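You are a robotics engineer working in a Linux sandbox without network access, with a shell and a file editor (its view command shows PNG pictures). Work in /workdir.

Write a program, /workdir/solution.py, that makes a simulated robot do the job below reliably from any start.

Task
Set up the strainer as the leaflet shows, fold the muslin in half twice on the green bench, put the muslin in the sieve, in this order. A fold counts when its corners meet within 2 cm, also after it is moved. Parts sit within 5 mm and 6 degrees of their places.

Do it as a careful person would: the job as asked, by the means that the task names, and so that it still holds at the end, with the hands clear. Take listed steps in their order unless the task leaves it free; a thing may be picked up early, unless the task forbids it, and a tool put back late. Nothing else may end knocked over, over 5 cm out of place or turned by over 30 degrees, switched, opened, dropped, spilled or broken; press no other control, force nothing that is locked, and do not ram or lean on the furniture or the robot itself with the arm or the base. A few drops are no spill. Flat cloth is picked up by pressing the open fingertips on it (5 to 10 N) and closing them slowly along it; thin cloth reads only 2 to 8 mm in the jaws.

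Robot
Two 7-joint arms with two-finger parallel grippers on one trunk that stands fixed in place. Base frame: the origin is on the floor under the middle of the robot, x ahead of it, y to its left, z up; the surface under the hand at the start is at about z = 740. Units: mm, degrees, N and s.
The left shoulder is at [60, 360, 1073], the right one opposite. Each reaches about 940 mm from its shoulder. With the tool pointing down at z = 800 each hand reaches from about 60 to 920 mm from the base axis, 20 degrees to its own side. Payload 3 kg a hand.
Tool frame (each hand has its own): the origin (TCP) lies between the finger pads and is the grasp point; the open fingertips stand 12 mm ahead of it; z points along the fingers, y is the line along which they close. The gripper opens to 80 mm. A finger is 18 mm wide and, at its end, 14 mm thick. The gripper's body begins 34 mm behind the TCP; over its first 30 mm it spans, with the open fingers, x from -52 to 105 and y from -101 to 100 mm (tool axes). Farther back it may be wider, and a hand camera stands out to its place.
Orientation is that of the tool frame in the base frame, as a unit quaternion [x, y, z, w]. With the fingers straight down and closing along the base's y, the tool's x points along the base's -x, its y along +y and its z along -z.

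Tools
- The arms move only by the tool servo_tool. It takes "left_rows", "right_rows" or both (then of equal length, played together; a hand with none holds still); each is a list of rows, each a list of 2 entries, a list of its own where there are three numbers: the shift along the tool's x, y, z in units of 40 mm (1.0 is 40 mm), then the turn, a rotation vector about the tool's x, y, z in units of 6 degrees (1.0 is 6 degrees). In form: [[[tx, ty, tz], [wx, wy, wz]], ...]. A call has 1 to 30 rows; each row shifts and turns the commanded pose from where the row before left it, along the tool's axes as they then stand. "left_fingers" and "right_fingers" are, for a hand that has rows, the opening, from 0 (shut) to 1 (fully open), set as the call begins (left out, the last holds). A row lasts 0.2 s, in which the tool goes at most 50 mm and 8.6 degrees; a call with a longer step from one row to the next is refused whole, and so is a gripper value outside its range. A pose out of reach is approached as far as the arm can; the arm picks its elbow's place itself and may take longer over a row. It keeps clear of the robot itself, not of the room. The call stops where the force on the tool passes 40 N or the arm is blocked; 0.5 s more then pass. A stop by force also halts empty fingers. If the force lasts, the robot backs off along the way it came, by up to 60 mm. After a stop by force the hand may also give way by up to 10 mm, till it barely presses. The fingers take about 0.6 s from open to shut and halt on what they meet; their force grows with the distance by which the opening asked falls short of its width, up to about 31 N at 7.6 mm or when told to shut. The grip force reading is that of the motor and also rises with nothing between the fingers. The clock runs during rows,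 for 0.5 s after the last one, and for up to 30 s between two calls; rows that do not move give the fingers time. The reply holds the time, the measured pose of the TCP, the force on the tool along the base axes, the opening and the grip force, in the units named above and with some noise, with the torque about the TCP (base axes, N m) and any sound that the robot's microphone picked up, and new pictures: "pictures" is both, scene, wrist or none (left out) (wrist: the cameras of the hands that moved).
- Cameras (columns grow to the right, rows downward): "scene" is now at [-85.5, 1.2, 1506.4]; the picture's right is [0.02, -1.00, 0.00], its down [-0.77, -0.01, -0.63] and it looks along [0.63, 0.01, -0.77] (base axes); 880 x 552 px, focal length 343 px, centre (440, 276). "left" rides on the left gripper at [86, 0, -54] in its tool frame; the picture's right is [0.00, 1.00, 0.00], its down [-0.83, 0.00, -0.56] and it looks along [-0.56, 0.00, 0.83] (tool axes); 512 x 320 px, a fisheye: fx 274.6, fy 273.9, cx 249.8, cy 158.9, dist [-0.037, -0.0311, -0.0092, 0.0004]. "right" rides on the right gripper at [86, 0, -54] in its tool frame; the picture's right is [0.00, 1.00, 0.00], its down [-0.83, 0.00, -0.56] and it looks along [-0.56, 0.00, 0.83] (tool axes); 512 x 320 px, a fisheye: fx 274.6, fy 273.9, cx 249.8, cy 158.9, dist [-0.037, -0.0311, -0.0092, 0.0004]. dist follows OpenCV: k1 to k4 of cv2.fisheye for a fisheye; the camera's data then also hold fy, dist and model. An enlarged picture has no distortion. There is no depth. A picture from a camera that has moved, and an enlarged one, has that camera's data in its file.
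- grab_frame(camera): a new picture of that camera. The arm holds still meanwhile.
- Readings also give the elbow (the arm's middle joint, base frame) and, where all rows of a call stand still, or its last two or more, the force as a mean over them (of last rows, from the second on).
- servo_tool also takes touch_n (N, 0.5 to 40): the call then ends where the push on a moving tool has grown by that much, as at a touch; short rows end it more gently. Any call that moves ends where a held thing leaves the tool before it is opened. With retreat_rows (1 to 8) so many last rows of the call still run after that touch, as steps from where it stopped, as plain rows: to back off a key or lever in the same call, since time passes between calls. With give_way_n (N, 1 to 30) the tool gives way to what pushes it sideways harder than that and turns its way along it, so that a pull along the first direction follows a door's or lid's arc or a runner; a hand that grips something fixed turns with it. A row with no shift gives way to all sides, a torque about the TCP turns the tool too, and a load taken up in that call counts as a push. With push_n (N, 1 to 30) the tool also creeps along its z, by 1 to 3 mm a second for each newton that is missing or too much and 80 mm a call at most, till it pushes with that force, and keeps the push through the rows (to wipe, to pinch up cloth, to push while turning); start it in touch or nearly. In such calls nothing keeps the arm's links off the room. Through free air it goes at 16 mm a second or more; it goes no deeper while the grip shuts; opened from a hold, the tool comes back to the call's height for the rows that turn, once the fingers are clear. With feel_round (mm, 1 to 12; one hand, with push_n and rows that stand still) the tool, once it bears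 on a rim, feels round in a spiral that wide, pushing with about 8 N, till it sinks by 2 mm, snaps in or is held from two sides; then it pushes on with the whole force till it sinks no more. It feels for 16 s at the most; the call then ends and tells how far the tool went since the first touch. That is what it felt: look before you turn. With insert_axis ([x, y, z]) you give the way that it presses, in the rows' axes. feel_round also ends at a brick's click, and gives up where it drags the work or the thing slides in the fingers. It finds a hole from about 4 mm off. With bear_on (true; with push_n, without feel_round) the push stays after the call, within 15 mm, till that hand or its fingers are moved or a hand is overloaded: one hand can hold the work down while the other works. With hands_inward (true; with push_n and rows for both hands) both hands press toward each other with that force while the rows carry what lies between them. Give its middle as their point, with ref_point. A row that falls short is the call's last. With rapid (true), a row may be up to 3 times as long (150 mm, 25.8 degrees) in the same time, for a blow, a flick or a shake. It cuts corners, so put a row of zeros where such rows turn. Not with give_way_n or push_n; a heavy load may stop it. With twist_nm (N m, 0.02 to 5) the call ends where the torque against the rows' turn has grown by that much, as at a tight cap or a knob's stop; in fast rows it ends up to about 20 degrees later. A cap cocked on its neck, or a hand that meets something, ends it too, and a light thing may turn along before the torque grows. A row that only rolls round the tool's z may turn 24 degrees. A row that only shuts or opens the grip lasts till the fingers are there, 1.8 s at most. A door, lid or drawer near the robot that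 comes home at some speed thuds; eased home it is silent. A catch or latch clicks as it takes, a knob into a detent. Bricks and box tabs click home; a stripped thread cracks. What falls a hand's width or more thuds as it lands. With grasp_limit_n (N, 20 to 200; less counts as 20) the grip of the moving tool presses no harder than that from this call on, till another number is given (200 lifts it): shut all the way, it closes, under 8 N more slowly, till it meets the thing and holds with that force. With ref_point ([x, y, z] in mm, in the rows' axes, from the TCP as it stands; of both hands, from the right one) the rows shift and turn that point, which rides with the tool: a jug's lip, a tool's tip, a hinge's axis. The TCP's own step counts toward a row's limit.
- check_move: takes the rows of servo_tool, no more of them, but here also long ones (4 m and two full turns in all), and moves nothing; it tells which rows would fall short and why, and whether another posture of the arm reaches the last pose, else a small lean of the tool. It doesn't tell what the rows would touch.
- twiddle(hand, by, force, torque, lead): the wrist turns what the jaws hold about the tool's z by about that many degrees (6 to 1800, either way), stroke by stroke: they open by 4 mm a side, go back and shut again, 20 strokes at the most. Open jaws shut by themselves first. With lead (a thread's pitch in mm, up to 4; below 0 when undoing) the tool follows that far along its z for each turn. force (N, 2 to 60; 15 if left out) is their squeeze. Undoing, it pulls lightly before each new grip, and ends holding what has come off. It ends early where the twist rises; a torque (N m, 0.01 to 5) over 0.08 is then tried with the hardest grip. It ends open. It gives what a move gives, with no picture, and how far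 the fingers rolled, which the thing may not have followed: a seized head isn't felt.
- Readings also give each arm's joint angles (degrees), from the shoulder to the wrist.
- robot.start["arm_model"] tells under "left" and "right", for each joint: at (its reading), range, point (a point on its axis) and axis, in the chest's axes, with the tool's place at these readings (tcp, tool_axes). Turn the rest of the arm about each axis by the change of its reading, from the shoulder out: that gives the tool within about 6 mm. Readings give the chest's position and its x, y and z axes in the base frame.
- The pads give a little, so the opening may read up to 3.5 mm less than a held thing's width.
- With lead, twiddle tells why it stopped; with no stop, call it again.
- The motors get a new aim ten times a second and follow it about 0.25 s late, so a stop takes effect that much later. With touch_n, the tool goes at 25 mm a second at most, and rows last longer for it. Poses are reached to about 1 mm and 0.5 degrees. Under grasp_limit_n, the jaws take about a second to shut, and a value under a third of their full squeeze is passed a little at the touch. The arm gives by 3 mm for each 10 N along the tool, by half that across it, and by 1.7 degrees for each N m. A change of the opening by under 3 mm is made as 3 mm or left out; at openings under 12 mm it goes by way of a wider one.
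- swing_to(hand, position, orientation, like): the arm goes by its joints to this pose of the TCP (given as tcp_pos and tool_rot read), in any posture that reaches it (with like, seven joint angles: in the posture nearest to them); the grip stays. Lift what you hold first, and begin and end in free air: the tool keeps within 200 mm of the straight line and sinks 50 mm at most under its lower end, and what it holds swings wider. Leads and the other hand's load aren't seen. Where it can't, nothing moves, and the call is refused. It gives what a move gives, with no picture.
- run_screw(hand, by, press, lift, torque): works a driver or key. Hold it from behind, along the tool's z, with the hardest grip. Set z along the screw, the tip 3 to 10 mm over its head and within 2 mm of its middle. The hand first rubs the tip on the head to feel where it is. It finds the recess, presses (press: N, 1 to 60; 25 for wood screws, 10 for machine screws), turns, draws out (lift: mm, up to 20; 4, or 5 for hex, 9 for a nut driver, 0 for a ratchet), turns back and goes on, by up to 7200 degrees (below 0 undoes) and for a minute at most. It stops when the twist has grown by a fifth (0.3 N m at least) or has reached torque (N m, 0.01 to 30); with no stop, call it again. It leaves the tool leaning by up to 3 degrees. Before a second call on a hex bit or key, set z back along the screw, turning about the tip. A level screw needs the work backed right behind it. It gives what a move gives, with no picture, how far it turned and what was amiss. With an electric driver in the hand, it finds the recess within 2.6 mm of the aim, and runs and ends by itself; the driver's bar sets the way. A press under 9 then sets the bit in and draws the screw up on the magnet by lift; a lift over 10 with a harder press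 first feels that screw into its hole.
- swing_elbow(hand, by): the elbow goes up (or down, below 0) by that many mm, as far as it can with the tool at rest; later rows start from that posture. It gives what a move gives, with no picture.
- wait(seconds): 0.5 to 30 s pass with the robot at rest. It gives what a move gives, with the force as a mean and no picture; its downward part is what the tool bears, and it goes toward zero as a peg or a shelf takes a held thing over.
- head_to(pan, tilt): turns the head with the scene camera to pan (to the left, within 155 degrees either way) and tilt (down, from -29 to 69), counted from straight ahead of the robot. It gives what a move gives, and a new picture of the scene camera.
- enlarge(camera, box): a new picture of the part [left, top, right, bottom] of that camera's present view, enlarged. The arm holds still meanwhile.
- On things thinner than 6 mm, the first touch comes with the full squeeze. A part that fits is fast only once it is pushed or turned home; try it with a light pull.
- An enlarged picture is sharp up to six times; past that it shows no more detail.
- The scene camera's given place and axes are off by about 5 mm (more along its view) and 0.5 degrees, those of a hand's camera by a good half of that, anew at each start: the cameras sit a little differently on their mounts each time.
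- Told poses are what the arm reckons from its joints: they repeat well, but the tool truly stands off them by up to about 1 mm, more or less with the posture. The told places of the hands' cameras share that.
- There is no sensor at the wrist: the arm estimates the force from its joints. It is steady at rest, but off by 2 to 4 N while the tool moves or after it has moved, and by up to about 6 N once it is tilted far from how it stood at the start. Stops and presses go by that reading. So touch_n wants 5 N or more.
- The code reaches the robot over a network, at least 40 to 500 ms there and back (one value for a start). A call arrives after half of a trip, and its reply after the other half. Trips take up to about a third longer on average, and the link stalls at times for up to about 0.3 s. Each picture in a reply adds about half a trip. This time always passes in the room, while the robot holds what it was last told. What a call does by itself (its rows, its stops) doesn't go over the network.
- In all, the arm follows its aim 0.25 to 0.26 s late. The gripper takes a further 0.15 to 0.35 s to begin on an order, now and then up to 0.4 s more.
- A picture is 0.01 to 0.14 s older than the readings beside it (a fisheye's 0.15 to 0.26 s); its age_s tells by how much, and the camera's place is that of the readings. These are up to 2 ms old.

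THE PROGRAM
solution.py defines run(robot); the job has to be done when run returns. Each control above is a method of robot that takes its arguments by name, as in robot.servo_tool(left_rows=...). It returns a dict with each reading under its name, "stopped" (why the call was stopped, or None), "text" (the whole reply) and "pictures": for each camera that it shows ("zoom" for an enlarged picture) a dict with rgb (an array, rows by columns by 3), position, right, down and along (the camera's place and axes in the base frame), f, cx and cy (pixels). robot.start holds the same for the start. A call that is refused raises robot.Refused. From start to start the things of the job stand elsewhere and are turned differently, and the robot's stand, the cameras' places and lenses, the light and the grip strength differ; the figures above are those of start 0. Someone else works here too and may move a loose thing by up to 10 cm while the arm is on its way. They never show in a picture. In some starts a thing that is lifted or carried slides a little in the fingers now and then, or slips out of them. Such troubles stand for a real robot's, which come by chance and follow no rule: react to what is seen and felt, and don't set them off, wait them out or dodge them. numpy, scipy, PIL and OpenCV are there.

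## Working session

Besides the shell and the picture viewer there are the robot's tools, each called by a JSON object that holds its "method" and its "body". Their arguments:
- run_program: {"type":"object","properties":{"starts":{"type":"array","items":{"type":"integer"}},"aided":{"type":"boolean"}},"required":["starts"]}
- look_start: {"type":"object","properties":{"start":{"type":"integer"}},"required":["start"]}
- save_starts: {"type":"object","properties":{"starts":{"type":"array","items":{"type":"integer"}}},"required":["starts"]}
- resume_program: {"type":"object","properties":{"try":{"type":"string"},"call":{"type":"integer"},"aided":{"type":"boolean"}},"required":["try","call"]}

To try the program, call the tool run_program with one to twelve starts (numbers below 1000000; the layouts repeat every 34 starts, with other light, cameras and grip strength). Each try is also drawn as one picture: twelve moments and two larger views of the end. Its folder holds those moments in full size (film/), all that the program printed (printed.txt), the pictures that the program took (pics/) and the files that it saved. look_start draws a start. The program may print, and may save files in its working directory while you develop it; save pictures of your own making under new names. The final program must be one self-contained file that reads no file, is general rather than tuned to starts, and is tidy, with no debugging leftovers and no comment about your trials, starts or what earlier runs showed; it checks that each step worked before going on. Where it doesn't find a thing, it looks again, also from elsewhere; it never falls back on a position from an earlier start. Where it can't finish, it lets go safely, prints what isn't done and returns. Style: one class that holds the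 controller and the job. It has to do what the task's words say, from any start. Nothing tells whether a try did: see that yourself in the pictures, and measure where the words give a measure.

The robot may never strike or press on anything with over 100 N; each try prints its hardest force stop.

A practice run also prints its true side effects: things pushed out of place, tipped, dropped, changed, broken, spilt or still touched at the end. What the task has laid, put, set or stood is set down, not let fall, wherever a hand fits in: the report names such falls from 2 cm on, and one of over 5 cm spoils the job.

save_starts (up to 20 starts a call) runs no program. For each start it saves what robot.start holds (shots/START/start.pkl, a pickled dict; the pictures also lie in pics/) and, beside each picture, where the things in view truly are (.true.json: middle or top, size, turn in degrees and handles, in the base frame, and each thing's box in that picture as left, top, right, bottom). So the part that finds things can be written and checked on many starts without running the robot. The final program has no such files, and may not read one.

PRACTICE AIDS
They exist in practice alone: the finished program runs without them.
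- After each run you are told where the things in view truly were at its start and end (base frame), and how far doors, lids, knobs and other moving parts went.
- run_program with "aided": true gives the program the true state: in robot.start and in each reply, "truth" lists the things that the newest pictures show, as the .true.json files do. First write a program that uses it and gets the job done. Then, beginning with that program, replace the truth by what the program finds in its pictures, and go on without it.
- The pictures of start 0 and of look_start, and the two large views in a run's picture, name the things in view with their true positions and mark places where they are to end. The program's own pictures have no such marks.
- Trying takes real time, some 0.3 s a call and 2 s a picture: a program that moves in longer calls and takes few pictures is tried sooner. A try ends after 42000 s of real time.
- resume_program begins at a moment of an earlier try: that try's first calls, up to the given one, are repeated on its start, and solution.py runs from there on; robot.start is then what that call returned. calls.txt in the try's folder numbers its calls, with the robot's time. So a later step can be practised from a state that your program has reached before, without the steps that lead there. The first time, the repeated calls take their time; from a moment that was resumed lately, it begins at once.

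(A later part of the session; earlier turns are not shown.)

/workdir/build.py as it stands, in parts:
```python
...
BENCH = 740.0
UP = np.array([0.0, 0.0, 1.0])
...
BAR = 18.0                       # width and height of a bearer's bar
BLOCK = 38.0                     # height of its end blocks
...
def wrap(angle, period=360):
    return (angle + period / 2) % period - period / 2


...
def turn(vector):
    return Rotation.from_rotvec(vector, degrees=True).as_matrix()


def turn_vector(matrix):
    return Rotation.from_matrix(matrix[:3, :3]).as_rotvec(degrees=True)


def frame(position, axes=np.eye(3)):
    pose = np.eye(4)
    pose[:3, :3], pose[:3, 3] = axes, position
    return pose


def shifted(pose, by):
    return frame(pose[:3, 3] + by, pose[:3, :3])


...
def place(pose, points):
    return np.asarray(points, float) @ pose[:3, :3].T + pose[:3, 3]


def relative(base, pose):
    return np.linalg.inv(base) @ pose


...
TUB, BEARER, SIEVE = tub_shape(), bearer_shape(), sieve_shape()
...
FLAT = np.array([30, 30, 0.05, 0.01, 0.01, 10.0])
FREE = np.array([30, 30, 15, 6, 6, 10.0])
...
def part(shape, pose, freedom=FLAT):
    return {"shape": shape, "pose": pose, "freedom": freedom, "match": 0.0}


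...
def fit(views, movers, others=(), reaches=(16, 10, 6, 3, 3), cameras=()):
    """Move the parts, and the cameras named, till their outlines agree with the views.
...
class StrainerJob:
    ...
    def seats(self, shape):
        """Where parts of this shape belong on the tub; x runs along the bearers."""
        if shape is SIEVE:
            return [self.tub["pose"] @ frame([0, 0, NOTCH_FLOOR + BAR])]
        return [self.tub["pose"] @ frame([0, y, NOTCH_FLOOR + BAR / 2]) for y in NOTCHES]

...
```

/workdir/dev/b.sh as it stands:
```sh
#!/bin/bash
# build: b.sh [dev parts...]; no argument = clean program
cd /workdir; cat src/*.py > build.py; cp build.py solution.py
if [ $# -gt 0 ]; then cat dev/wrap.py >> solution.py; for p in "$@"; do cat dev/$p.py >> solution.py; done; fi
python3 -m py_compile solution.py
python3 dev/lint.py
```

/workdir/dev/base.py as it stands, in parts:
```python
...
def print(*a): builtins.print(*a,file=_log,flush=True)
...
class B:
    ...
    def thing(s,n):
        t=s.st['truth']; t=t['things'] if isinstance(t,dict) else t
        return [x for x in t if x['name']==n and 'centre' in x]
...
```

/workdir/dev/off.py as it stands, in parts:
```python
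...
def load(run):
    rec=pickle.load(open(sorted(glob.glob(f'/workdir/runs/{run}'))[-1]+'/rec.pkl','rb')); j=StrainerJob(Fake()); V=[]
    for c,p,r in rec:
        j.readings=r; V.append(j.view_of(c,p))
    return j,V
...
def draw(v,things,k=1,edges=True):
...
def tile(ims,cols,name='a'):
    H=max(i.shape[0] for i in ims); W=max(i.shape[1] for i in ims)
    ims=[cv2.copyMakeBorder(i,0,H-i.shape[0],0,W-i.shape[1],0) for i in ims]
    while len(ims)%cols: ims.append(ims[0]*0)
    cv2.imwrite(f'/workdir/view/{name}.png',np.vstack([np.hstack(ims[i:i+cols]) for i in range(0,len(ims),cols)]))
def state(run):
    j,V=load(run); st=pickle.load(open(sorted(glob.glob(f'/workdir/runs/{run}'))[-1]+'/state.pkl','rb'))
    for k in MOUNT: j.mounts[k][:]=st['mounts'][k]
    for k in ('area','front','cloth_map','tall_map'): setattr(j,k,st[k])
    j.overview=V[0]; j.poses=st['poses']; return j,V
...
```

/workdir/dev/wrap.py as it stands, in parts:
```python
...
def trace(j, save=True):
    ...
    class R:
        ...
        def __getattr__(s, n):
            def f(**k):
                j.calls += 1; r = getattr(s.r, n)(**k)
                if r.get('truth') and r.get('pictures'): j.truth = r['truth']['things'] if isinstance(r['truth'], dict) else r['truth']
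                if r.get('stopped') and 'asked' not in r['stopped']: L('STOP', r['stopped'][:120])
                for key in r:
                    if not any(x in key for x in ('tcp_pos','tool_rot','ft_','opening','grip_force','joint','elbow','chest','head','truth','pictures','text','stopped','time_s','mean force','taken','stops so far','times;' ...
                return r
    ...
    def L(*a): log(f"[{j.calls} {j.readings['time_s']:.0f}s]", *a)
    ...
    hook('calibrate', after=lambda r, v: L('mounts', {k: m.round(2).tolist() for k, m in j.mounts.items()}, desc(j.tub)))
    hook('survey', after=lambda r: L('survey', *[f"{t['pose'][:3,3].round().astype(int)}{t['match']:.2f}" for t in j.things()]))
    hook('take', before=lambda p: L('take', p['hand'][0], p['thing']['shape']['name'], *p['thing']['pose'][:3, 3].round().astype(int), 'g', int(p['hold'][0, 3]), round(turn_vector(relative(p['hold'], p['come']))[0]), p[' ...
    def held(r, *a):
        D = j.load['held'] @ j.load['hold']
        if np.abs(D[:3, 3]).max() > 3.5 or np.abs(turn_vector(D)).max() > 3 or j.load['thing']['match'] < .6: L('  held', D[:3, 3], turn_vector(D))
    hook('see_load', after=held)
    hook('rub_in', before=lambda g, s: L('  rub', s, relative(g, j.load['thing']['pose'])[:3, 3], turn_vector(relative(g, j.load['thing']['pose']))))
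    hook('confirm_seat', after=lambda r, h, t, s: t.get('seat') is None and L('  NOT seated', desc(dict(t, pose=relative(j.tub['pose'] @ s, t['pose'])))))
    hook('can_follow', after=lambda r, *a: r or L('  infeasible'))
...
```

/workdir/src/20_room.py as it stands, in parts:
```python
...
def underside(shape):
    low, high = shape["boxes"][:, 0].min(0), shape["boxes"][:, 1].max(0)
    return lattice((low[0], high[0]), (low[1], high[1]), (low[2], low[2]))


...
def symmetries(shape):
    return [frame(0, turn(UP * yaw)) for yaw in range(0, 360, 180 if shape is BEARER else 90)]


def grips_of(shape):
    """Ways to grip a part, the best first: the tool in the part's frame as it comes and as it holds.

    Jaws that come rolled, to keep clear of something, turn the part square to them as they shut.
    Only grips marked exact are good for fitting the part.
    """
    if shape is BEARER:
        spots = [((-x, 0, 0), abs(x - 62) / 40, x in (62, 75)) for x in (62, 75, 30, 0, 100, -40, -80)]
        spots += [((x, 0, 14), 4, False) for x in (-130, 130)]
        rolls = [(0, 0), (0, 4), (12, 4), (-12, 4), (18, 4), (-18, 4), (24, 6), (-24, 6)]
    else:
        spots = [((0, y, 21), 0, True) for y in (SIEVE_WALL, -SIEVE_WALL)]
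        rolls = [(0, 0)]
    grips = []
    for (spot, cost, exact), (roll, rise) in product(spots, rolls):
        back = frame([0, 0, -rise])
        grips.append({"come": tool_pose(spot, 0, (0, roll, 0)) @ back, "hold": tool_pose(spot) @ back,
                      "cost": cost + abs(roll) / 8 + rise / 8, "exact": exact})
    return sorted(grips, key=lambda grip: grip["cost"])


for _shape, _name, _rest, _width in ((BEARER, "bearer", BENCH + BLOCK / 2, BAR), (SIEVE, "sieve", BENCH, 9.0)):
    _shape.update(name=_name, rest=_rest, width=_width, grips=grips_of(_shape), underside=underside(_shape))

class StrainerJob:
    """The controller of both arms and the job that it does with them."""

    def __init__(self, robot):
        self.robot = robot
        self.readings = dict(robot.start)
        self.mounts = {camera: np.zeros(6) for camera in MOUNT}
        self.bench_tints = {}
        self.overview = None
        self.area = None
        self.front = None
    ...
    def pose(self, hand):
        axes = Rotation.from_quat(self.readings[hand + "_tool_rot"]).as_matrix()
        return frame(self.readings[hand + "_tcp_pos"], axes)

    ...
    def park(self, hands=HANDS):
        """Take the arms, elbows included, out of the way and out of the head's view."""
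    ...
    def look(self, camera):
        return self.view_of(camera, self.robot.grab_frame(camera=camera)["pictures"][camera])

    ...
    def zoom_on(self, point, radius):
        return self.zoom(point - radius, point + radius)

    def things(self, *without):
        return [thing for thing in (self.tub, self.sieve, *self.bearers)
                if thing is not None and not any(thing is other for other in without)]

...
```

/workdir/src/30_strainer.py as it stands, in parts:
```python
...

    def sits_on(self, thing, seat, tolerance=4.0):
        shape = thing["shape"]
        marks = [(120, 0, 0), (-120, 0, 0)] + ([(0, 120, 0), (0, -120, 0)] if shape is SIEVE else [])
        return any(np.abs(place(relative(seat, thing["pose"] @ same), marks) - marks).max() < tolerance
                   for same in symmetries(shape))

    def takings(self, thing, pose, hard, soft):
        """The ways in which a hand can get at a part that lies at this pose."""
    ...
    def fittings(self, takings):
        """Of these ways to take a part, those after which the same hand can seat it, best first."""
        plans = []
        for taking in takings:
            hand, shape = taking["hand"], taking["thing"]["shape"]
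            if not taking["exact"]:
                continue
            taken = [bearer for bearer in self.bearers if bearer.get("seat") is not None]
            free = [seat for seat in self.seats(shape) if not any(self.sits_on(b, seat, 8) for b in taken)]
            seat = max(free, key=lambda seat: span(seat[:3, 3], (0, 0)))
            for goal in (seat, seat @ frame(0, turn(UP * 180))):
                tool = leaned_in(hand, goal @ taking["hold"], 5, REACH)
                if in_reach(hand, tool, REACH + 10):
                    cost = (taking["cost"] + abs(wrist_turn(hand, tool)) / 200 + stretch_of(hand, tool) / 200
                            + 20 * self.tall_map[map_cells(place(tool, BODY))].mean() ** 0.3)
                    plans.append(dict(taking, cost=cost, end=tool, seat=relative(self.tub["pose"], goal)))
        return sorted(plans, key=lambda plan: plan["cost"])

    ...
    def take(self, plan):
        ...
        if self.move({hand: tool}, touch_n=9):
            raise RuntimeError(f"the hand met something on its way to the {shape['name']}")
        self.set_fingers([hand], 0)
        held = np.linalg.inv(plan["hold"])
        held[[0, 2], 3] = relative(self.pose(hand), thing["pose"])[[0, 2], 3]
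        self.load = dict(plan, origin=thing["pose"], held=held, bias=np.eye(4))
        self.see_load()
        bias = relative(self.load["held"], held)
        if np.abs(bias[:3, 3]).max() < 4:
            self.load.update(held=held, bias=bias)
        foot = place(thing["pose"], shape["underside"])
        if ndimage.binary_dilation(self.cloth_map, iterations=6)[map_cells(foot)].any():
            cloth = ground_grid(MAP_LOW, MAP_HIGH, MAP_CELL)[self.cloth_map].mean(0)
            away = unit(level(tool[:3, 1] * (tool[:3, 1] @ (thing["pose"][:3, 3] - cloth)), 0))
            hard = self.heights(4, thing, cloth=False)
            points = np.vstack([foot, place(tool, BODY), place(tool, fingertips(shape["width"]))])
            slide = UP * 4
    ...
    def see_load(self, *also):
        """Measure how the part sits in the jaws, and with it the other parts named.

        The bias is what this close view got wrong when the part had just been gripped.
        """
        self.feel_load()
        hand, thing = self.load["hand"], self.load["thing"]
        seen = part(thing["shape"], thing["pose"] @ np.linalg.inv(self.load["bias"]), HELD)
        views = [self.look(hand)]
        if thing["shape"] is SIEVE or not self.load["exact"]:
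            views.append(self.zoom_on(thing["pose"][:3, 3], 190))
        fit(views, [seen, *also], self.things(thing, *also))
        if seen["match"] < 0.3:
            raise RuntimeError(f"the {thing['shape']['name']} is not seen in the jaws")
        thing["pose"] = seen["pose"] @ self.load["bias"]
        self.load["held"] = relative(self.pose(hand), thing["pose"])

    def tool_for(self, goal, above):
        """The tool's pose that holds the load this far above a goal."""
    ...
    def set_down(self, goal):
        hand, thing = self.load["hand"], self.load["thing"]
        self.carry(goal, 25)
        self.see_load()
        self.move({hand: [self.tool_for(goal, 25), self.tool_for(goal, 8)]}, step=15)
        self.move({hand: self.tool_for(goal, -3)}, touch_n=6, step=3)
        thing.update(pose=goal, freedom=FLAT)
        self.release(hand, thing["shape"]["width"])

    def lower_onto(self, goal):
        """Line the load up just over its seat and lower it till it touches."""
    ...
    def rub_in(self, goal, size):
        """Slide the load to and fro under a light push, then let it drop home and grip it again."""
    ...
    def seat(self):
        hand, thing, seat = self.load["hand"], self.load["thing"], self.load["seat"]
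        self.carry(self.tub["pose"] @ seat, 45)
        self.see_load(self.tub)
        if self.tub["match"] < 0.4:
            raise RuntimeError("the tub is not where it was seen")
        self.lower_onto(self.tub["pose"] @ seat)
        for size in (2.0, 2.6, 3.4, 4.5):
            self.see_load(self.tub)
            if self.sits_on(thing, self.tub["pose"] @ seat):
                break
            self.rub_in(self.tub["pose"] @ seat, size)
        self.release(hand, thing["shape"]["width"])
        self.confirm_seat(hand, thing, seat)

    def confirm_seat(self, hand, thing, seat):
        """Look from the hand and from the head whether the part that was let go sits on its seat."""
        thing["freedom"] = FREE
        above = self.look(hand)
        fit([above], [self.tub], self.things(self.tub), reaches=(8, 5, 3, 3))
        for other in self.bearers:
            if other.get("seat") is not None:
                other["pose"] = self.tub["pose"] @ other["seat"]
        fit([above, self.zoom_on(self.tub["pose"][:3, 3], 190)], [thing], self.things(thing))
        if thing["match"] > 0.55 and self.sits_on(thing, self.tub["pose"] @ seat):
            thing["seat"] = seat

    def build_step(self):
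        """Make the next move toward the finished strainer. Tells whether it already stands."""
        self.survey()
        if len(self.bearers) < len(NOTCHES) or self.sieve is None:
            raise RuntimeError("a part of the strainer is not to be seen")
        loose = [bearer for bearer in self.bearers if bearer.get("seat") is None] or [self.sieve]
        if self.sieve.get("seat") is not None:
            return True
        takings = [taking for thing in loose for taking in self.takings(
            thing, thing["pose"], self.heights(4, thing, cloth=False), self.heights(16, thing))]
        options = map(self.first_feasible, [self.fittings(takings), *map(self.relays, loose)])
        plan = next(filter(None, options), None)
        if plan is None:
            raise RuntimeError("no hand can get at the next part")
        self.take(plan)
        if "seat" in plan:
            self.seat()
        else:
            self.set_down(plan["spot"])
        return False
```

```bash
cd /workdir && cat > /tmp/a.py <<'E'
exec(open('/workdir/dev/off.py').read())
j,V=state('039_start2')
rec=pickle.load(open('/workdir/runs/039_start2/rec.pkl','rb'))
tub=part(TUB,j.poses[0]); B=[part(BEARER,p) for p in j.poses[2:]]
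ims=[]
for (c,p,r),v in zip(rec,V):
    if r['call']<109: continue
    j.readings=r
    z=45 if r['call']<112 else 0
    s=part(SIEVE,shifted(j.poses[1],UP*z),FREE); fit([v],[s],[tub]+B)
    s2=part(SIEVE,shifted(j.poses[1],UP*z)); fit([v],[s2],[tub]+B)
    print(r['call'],c,s['pose'][:3,3],round(s['match'],2),s2['pose'][:3,3],r['right_tcp_pos'],r['right_opening'],r['right_ft_force'], place(j.pose('right'),[0,113.5,0]),place(j.pose('right'),[0,-113.5,0]))
    ims.append(cv2.resize(draw(v,[tub,s]+B),(640,400)))
tile(ims[:6],2)
E
python3 /tmp/a.py
```

```text
109 right [ 615.27 -385.4   869.79] 0.78 [ 615.52 -384.95  867.97] [580.8, -493.0, 888.5] 9.0 [-0.6, 0.3, -1.5] [ 544.73 -600.62  888.02] [ 616.87 -385.38  888.98]
110 scene [ 618.05 -386.94  866.1 ] 0.95 [ 615.33 -385.81  867.97] [580.8, -493.0, 888.5] 9.0 [-0.6, 0.3, -1.5] [ 544.73 -600.62  888.02] [ 616.87 -385.38  888.98]
113 right [ 615.27 -385.83  824.77] 0.75 [ 615.45 -385.39  822.98] [580.4, -493.5, 844.9] 9.0 [-1.8, -0.4, 2.2] [ 543.45 -600.81  844.38] [ 617.35 -386.19  845.42]
114 scene [ 618.8  -387.72  822.13] 0.95 [ 618.31 -387.49  822.97] [580.4, -493.5, 844.9] 9.0 [-1.8, -0.4, 2.2] [ 543.45 -600.81  844.38] [ 617.35 -386.19  845.42]
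117 right [ 619.62 -387.06  823.41] 0.96 [ 619.23 -386.86  822.98] [581.1, -493.6, 983.7] 23.0 [0.4, 0.0, 0.6] [ 543.94 -600.84  983.55] [ 618.26 -386.36  983.85]
118 scene [ 618.63 -387.54  822.05] 0.98 [ 617.77 -387.07  822.96] [581.1, -493.6, 983.7] 23.0 [0.4, 0.0, 0.6] [ 543.94 -600.84  983.55] [ 618.26 -386.36  983.85]
120 scene [ 615.24 -384.4   825.9 ] 0.82 [ 618.57 -386.09  822.97] [300.5, -639.7, 1120.9] 23.0 [-0.4, -0.4, 1.0] [ 261.62 -533.07 1121.43] [ 339.38 -746.33 1120.37]
```

View /workdir/view/a.png

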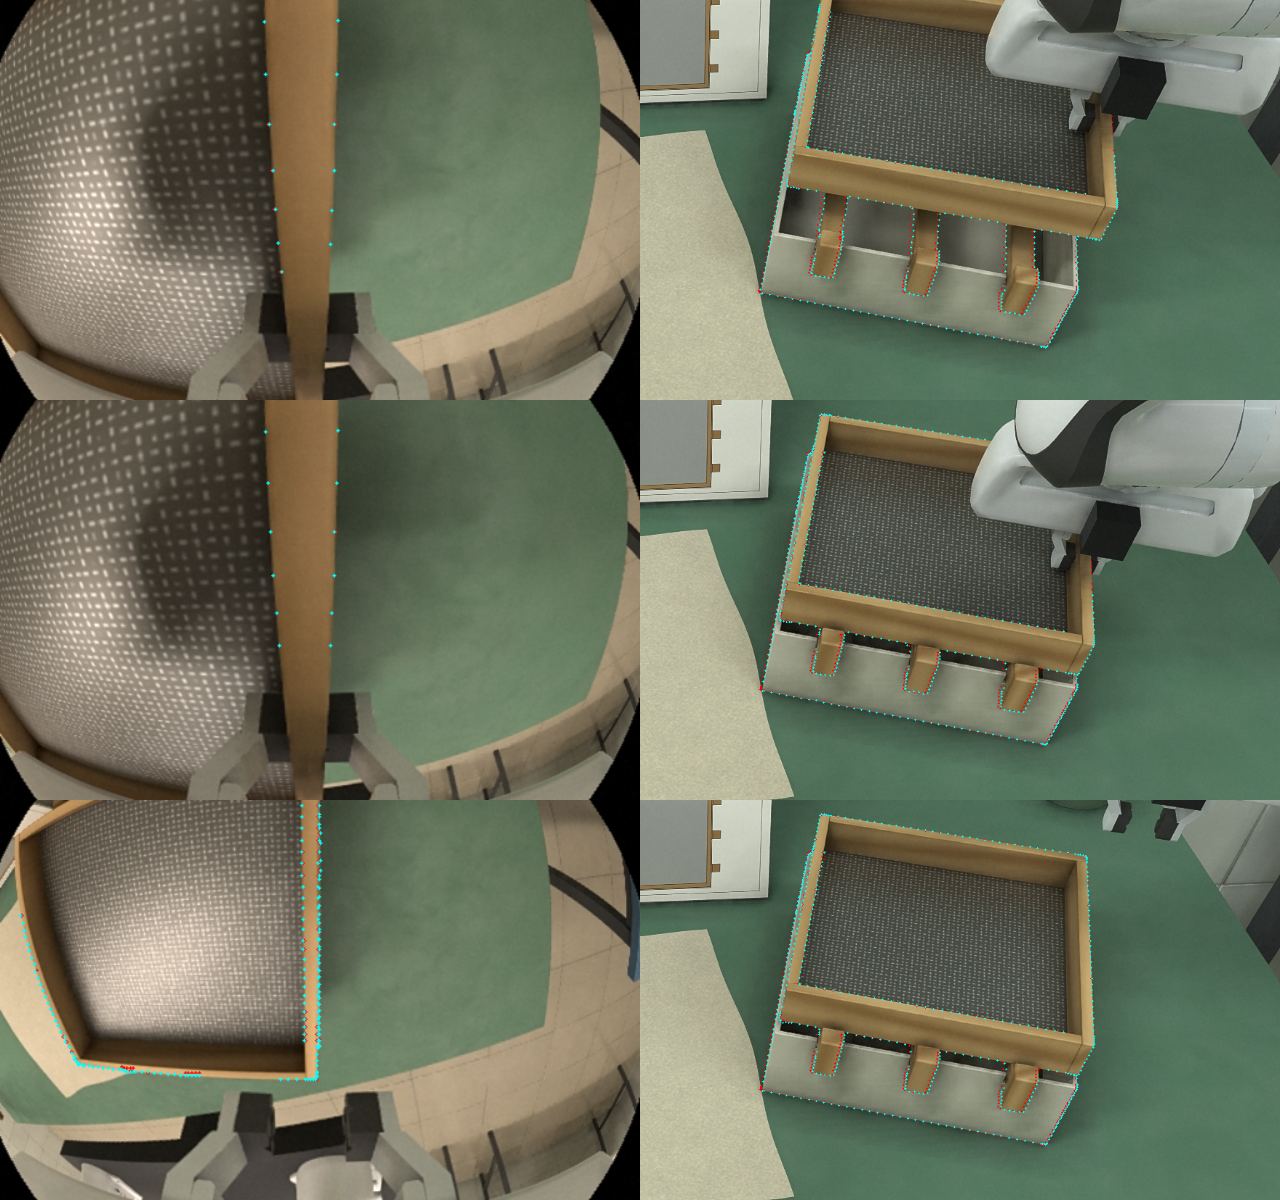

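```bash
cd /workdir && cat > /tmp/a.py <<'E'
exec(open('/workdir/dev/off.py').read())
j,V=state('039_start22')
rec=pickle.load(open('/workdir/runs/039_start22/rec.pkl','rb'))
j.tub=tub=part(TUB,frame([738,-373.5,740],turn(UP*97.4))); 
S=j.seats(BEARER); S.sort(key=lambda p:p[0,3])
ims=[]
for (c,p,r),v in zip(rec,V):
    if not 76<r['call']<92: continue
    j.readings=r
    B=[part(BEARER,p) for p in S[1:]]
    s=part(BEARER,S[0].copy(),FREE); fit([v],[s],[tub]+B)
    D=relative(S[0],s['pose'])
    print(r['call'],c,D[:3,3],turn_vector(D),round(s['match'],2),r['right_tcp_pos'],r['right_opening'],r['right_ft_force'],relative(S[0],j.pose('right'))[:3,3])
    if r['call'] in (80,83,84,87): ims.append(cv2.resize(draw(v,[]),(640,400)))
tile(ims[:4],2)
E
python3 /tmp/a.py;  sed -n 74,88p runs/039_start22/calls.txt
```

```text
80 right [-1.54  1.2  -0.33] [-0.24 -0.38  0.08] 0.91 [671.7, -445.4, 815.1] 17.8 [-1.3, 1.3, 1.7] [-62.76   0.01   1.1 ]
83 right [-0.94  0.1   2.26] [ 0.15  1.47 -0.29] 0.97 [670.8, -447.1, 953.0] 31.8 [0.5, -0.2, -1.3] [-64.33   1.12 139.  ]
84 scene [-0.  0.  0.] [ 0.  0. -0.] 0.0 [670.8, -447.1, 953.0] 31.8 [0.5, -0.2, -1.3] [-64.33   1.12 139.  ]
87 scene [-5.07 -4.68 -4.73] [-1.81  0.15 -0.25] 0.97 [299.8, -639.9, 1120.5] 31.8 [-1.9, 1.1, -1.0] [-207.74  393.86  306.5 ]
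90 right [-1.47  0.05  3.04] [-0.6   1.35 -0.35] 0.97 [675.8, -448.6, 943.7] 59.8 [-0.4, 0.1, -1.0] [-66.46  -3.65 129.7 ]
74 133.3 s servo_tool
75 133.6 s grab_frame
76 134.9 s servo_tool
77 135.9 s servo_tool
78 136.8 s servo_tool
79 140.4 s servo_tool
80 140.6 s grab_frame
81 143.1 s servo_tool
82 145.5 s servo_tool
83 145.7 s grab_frame
84 146.1 s enlarge
85 150.1 s servo_tool
86 153.0 s swing_to
87 153.2 s enlarge
88 153.9 s check_move
```

View /workdir/view/a.png

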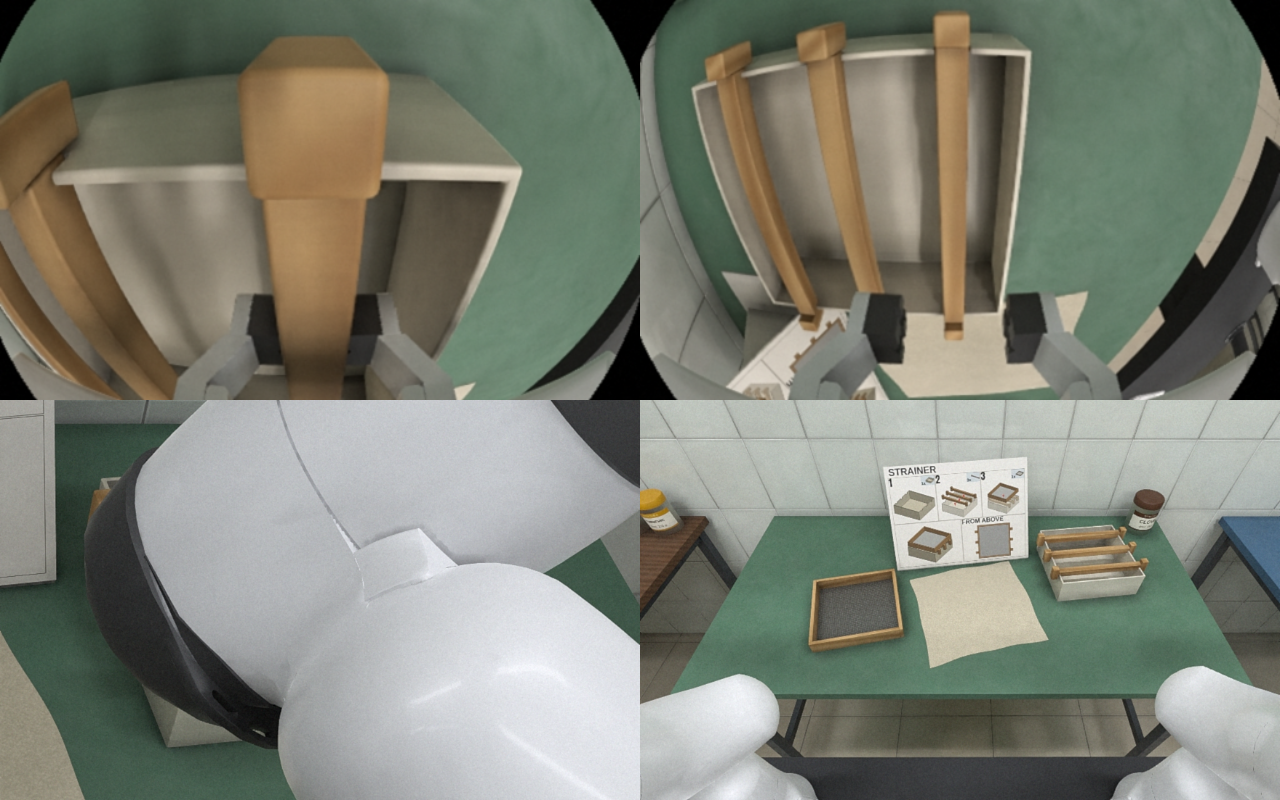

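```bash
cd /workdir && python3 - <<'E'
p='src/30_strainer.py'; s=open(p).read()
def rep(a,b):
    global s
    assert s.count(a)==1,(s.count(a),a); s=s.replace(a,b)
rep('''    def sits_on(self, thing, seat, tolerance=4.0):
        shape = thing["shape"]
        marks = [(120, 0, 0), (-120, 0, 0)] + ([(0, 120, 0), (0, -120, 0)] if shape is SIEVE else [])
        return any(np.abs(place(relative(seat, thing["pose"] @ same), marks) - marks).max() < tolerance
                   for same in symmetries(shape))

''','')
rep("if not any(self.sits_on(b, seat, 8) for b in taken)]","if all(off_by(b, seat) > 20 for b in taken)]")
rep("if np.abs(bias[:3, 3]).max() < 4:","if shape is BEARER and np.abs(bias[:3, 3]).max() < 4:")
rep("thing.update(pose=goal, freedom=FLAT)",'thing["pose"] = goal')
rep('''            if self.sits_on(thing, self.tub["pose"] @ seat):
                break
            self.rub_in(self.tub["pose"] @ seat, size)
''','''            goal = self.tub["pose"] @ seat
            if thing["shape"] is SIEVE and off_by(thing, goal) > size:
                self.lower_onto(goal)
            elif off_by(thing, goal) > 5:
                self.rub_in(goal, size)
            else:
                break
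''')
a=s.index('        thing["freedom"] = FREE'); b=s.index('    def build_step')
s=s[:a]+'''        views = [self.look(hand)]
        self.park()
        views.append(self.zoom_on(self.tub["pose"][:3, 3], 190))
        seen = part(thing["shape"], thing["pose"], FREE)
        fit(views, [seen, self.tub], self.things(thing, self.tub))
        thing["pose"] = seen["pose"]
        if seen["match"] > 0.55 and off_by(thing, self.tub["pose"] @ seat) < thing["shape"]["play"]:
            thing["seat"] = seat

'''+s[b:]
open(p,'w').write(s)
p='src/20_room.py'; s=open(p).read()
rep('''def grips_of(shape):''','''def off_by(thing, pose):
    """How far the ends of a part lie from where they would at this pose."""
    marks = np.array([(120, 0, 0), (-120, 0, 0), (0, 120, 0), (0, -120, 0)])[:len(symmetries(thing["shape"]))]
    return min(np.linalg.norm(place(relative(pose, thing["pose"] @ same), marks) - marks, axis=1).max()
               for same in symmetries(thing["shape"]))


def grips_of(shape):''')
a=s.index('for _shape, _name'); b=s.index('\n\nclass Str')
s=s[:a]+'''BEARER.update(name="bearer", rest=BENCH + BLOCK / 2, width=BAR, play=4.8,
              grips=grips_of(BEARER), underside=underside(BEARER))
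SIEVE.update(name="sieve", rest=BENCH, width=9.0, play=3.8,
             grips=grips_of(SIEVE), underside=underside(SIEVE))
'''+s[b:]
open(p,'w').write(s)
p='dev/wrap.py'; s=open(p).read()
rep("'allow a turn')","'allow a turn','every row')")
rep("t.get('seat') is None and L('  NOT seated', ","(t.get('seat') is None or off_by(t, j.tub['pose'] @ s)>3) and L('  seated' if t.get('seat') is not None else '  NOT seated', ")
open(p,'w').write(s)
E
dev/b.sh r2
```

```text
(no output)
```

{"method": "run_program", "body": {"starts": [110,115,120,127,135,108]}}

```text
start 110: the program ran to its end; ended at 142 s after 97 calls; force stops 0; side effects: none; picture: runs/040_start110/film.png
truly, at the start (base frame, mm): straining tub middle [562.0, -428.0, 777.0], turned 161.0 degrees; wooden bearer middle [338.0, 210.0, 759.0], turned -85.0 degrees; wooden bearer middle [321.0, -109.0, 759.0], turned -78.0 degrees; wooden bearer middle [312.0, -434.0, 759.0], turned -88.0 degrees; sieve middle [558.0, 233.0, 758.0], turned 116.0 degrees; muslin middle [573.0, -99.0, 740.0], its own corners [[391.0, 51.0, 741.0], [423.0, -270.0, 741.0], [745.0, -245.0, 741.0], [713.0, 77.0, 741.0]], 100% lying open; green bench top [620.0, -100.0, 740.0], turned -90.0 degrees; sieve top [558.0, 233.0, 744.0], turned 116.0 degrees; leaflet middle [853.0, -67.0, 873.0], turned -92.0 degrees
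truly, at the end (base frame, mm): straining tub middle [561.0, -429.0, 777.0], turned 161.0 degrees; wooden bearer middle [563.0, -429.0, 814.0], turned 161.0 degrees; wooden bearer middle [536.0, -500.0, 814.0], turned 161.0 degrees; wooden bearer middle [586.0, -358.0, 814.0], turned -19.0 degrees; sieve middle [558.0, 233.0, 758.0], turned 116.0 degrees; muslin middle [573.0, -99.0, 740.0], its own corners [[391.0, 51.0, 741.0], [423.0, -270.0, 741.0], [745.0, -245.0, 741.0], [713.0, 77.0, 741.0]], 100% lying open; green bench top [620.0, -100.0, 740.0], turned -90.0 degrees; sieve top [558.0, 233.0, 744.0], turned 116.0 degrees

start 115: the program ran to its end; ended at 134 s after 82 calls; force stops 1, the hardest at 45 N; side effects: strain bar is still touched; picture: runs/040_start115/film.png
truly, at the start (base frame, mm): straining tub middle [679.0, -366.0, 777.0], turned -99.0 degrees; wooden bearer middle [538.0, 133.0, 759.0], turned 180.0 degrees; wooden bearer middle [407.0, -35.0, 759.0], turned -86.0 degrees; wooden bearer middle [477.0, -306.0, 759.0], turned 80.0 degrees; sieve middle [671.0, 309.0, 758.0], turned -18.0 degrees; muslin middle [617.0, -47.0, 750.0], its own corners [[467.0, 48.0, 741.0], [524.0, -187.0, 741.0], [734.0, -144.0, 741.0], [709.0, 102.0, 741.0]], 57% lying open; green bench top [720.0, -50.0, 740.0], turned -90.0 degrees; sieve top [671.0, 309.0, 744.0], turned -18.0 degrees
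truly, at the end (base frame, mm): straining tub middle [678.0, -367.0, 777.0], turned -99.0 degrees; wooden bearer middle [678.0, -368.0, 814.0], turned -99.0 degrees; wooden bearer middle [751.0, -380.0, 814.0], turned -99.0 degrees; wooden bearer middle [356.0, -619.0, 1109.0], turned 20.0 degrees; sieve middle [671.0, 309.0, 758.0], turned -18.0 degrees; muslin middle [617.0, -47.0, 750.0], its own corners [[467.0, 48.0, 741.0], [524.0, -187.0, 741.0], [734.0, -144.0, 741.0], [709.0, 102.0, 741.0]], 57% lying open; green bench top [720.0, -50.0, 740.0], turned -90.0 degrees; sieve top [671.0, 309.0, 744.0], turned -18.0 degrees

start 120: the program ran to its end; ended at 152 s after 98 calls; force stops 0; side effects: none; picture: runs/040_start120/film.png
truly, at the start (base frame, mm): straining tub middle [586.0, -374.0, 777.0], turned 108.0 degrees; wooden bearer middle [333.0, -21.0, 759.0], turned -90.0 degrees; wooden bearer middle [391.0, -56.0, 759.0], turned -89.0 degrees; wooden bearer middle [363.0, -387.0, 759.0], turned -83.0 degrees; sieve middle [597.0, 410.0, 758.0], turned -31.0 degrees; muslin middle [567.0, -47.0, 750.0], its own corners [[417.0, 48.0, 741.0], [474.0, -187.0, 741.0], [684.0, -143.0, 741.0], [659.0, 102.0, 741.0]], 57% lying open; green bench top [670.0, -50.0, 740.0], turned -90.0 degrees; sieve top [597.0, 410.0, 744.0], turned -31.0 degrees; leaflet middle [876.0, -16.0, 873.0], turned -92.0 degrees
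truly, at the end (base frame, mm): straining tub middle [586.0, -374.0, 777.0], turned 106.0 degrees; wooden bearer middle [658.0, -354.0, 814.0], turned -74.0 degrees; wooden bearer middle [586.0, -374.0, 814.0], turned -74.0 degrees; wooden bearer middle [514.0, -395.0, 814.0], turned -74.0 degrees; sieve middle [597.0, 410.0, 758.0], turned -31.0 degrees; muslin middle [567.0, -47.0, 750.0], its own corners [[417.0, 48.0, 741.0], [474.0, -187.0, 741.0], [684.0, -143.0, 741.0], [659.0, 102.0, 741.0]], 57% lying open; green bench top [670.0, -50.0, 740.0], turned -90.0 degrees; sieve top [597.0, 410.0, 744.0], turned -31.0 degrees

start 127: the program ran to its end; ended at 318 s after 182 calls; force stops 0; side effects: none; picture: runs/040_start127/film.png
truly, at the start (base frame, mm): straining tub middle [541.0, -351.0, 777.0], turned 166.0 degrees; wooden bearer middle [310.0, 322.0, 759.0], turned -90.0 degrees; wooden bearer middle [316.0, -5.0, 759.0], turned -99.0 degrees; wooden bearer middle [329.0, -376.0, 759.0], turned -83.0 degrees; sieve middle [570.0, 354.0, 758.0], turned -76.0 degrees; muslin middle [530.0, -12.0, 741.0], its own corners [[343.0, 101.0, 771.0], [413.0, -206.0, 741.0], [725.0, -125.0, 741.0], [637.0, 185.0, 741.0]], 100% lying open; green bench top [620.0, 0.0, 740.0], turned -90.0 degrees; sieve top [570.0, 354.0, 744.0], turned -76.0 degrees; leaflet middle [850.0, 61.0, 873.0], turned -87.0 degrees
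truly, at the end (base frame, mm): straining tub middle [541.0, -351.0, 777.0], turned 166.0 degrees; wooden bearer middle [542.0, -351.0, 814.0], turned 166.0 degrees; wooden bearer middle [522.0, -423.0, 814.0], turned 166.0 degrees; wooden bearer middle [558.0, -278.0, 814.0], turned -14.0 degrees; sieve middle [570.0, 354.0, 758.0], turned -76.0 degrees; muslin middle [530.0, -12.0, 740.0], its own corners [[325.0, 103.0, 741.0], [413.0, -206.0, 741.0], [725.0, -125.0, 741.0], [637.0, 185.0, 741.0]], 100% lying open; green bench top [620.0, 0.0, 740.0], turned -90.0 degrees; sieve top [570.0, 354.0, 744.0], turned -76.0 degrees

start 135: the program ran to its end; ended at 160 s after 105 calls; force stops 0; side effects: none; picture: runs/040_start135/film.png
truly, at the start (base frame, mm): straining tub middle [746.0, -444.0, 777.0], turned 26.0 degrees; wooden bearer middle [594.0, 197.0, 759.0], turned -86.0 degrees; wooden bearer middle [533.0, -61.0, 759.0], turned 90.0 degrees; wooden bearer middle [551.0, -419.0, 759.0], turned -87.0 degrees; sieve middle [864.0, 338.0, 758.0], turned -107.0 degrees; muslin middle [717.0, -47.0, 750.0], its own corners [[567.0, 48.0, 741.0], [624.0, -186.0, 741.0], [834.0, -143.0, 741.0], [809.0, 102.0, 741.0]], 57% lying open; green bench top [820.0, -50.0, 740.0], turned -90.0 degrees; sieve top [864.0, 338.0, 744.0], turned -107.0 degrees
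truly, at the end (base frame, mm): straining tub middle [745.0, -442.0, 777.0], turned 26.0 degrees; wooden bearer middle [745.0, -442.0, 814.0], turned -154.0 degrees; wooden bearer middle [777.0, -509.0, 814.0], turned 26.0 degrees; wooden bearer middle [713.0, -374.0, 814.0], turned 26.0 degrees; sieve middle [864.0, 338.0, 758.0], turned -107.0 degrees; muslin middle [717.0, -47.0, 750.0], its own corners [[567.0, 48.0, 741.0], [624.0, -186.0, 741.0], [834.0, -143.0, 741.0], [809.0, 102.0, 741.0]], 57% lying open; green bench top [820.0, -50.0, 740.0], turned -90.0 degrees; sieve top [864.0, 338.0, 744.0], turned -107.0 degrees

start 108: the program ran to its end; ended at 76 s after 48 calls; force stops 0; side effects: none; picture: runs/040_start108/film.png
truly, at the start (base frame, mm): straining tub middle [636.0, -352.0, 777.0], turned 82.0 degrees; wooden bearer middle [385.0, 365.0, 759.0], turned 94.0 degrees; wooden bearer middle [385.0, -21.0, 759.0], turned -96.0 degrees; wooden bearer middle [432.0, -399.0, 759.0], turned 93.0 degrees; sieve middle [568.0, 367.0, 758.0], turned -92.0 degrees; muslin middle [550.0, 24.0, 740.0], its own corners [[362.0, 165.0, 741.0], [409.0, -151.0, 741.0], [729.0, -112.0, 741.0], [678.0, 208.0, 741.0]], 100% lying open; green bench top [670.0, 0.0, 740.0], turned -90.0 degrees; sieve top [568.0, 367.0, 744.0], turned -92.0 degrees
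truly, at the end (base frame, mm): straining tub middle [636.0, -352.0, 777.0], turned 81.0 degrees; wooden bearer middle [710.0, -364.0, 814.0], turned 81.0 degrees; wooden bearer middle [385.0, -21.0, 759.0], turned -96.0 degrees; wooden bearer middle [432.0, -399.0, 759.0], turned 93.0 degrees; sieve middle [568.0, 367.0, 758.0], turned -92.0 degrees; muslin middle [550.0, 24.0, 740.0], its own corners [[362.0, 165.0, 741.0], [409.0, -151.0, 741.0], [729.0, -112.0, 741.0], [678.0, 208.0, 741.0]], 100% lying open; green bench top [670.0, 0.0, 740.0], turned -90.0 degrees; sieve top [568.0, 367.0, 744.0], turned -92.0 degrees
```

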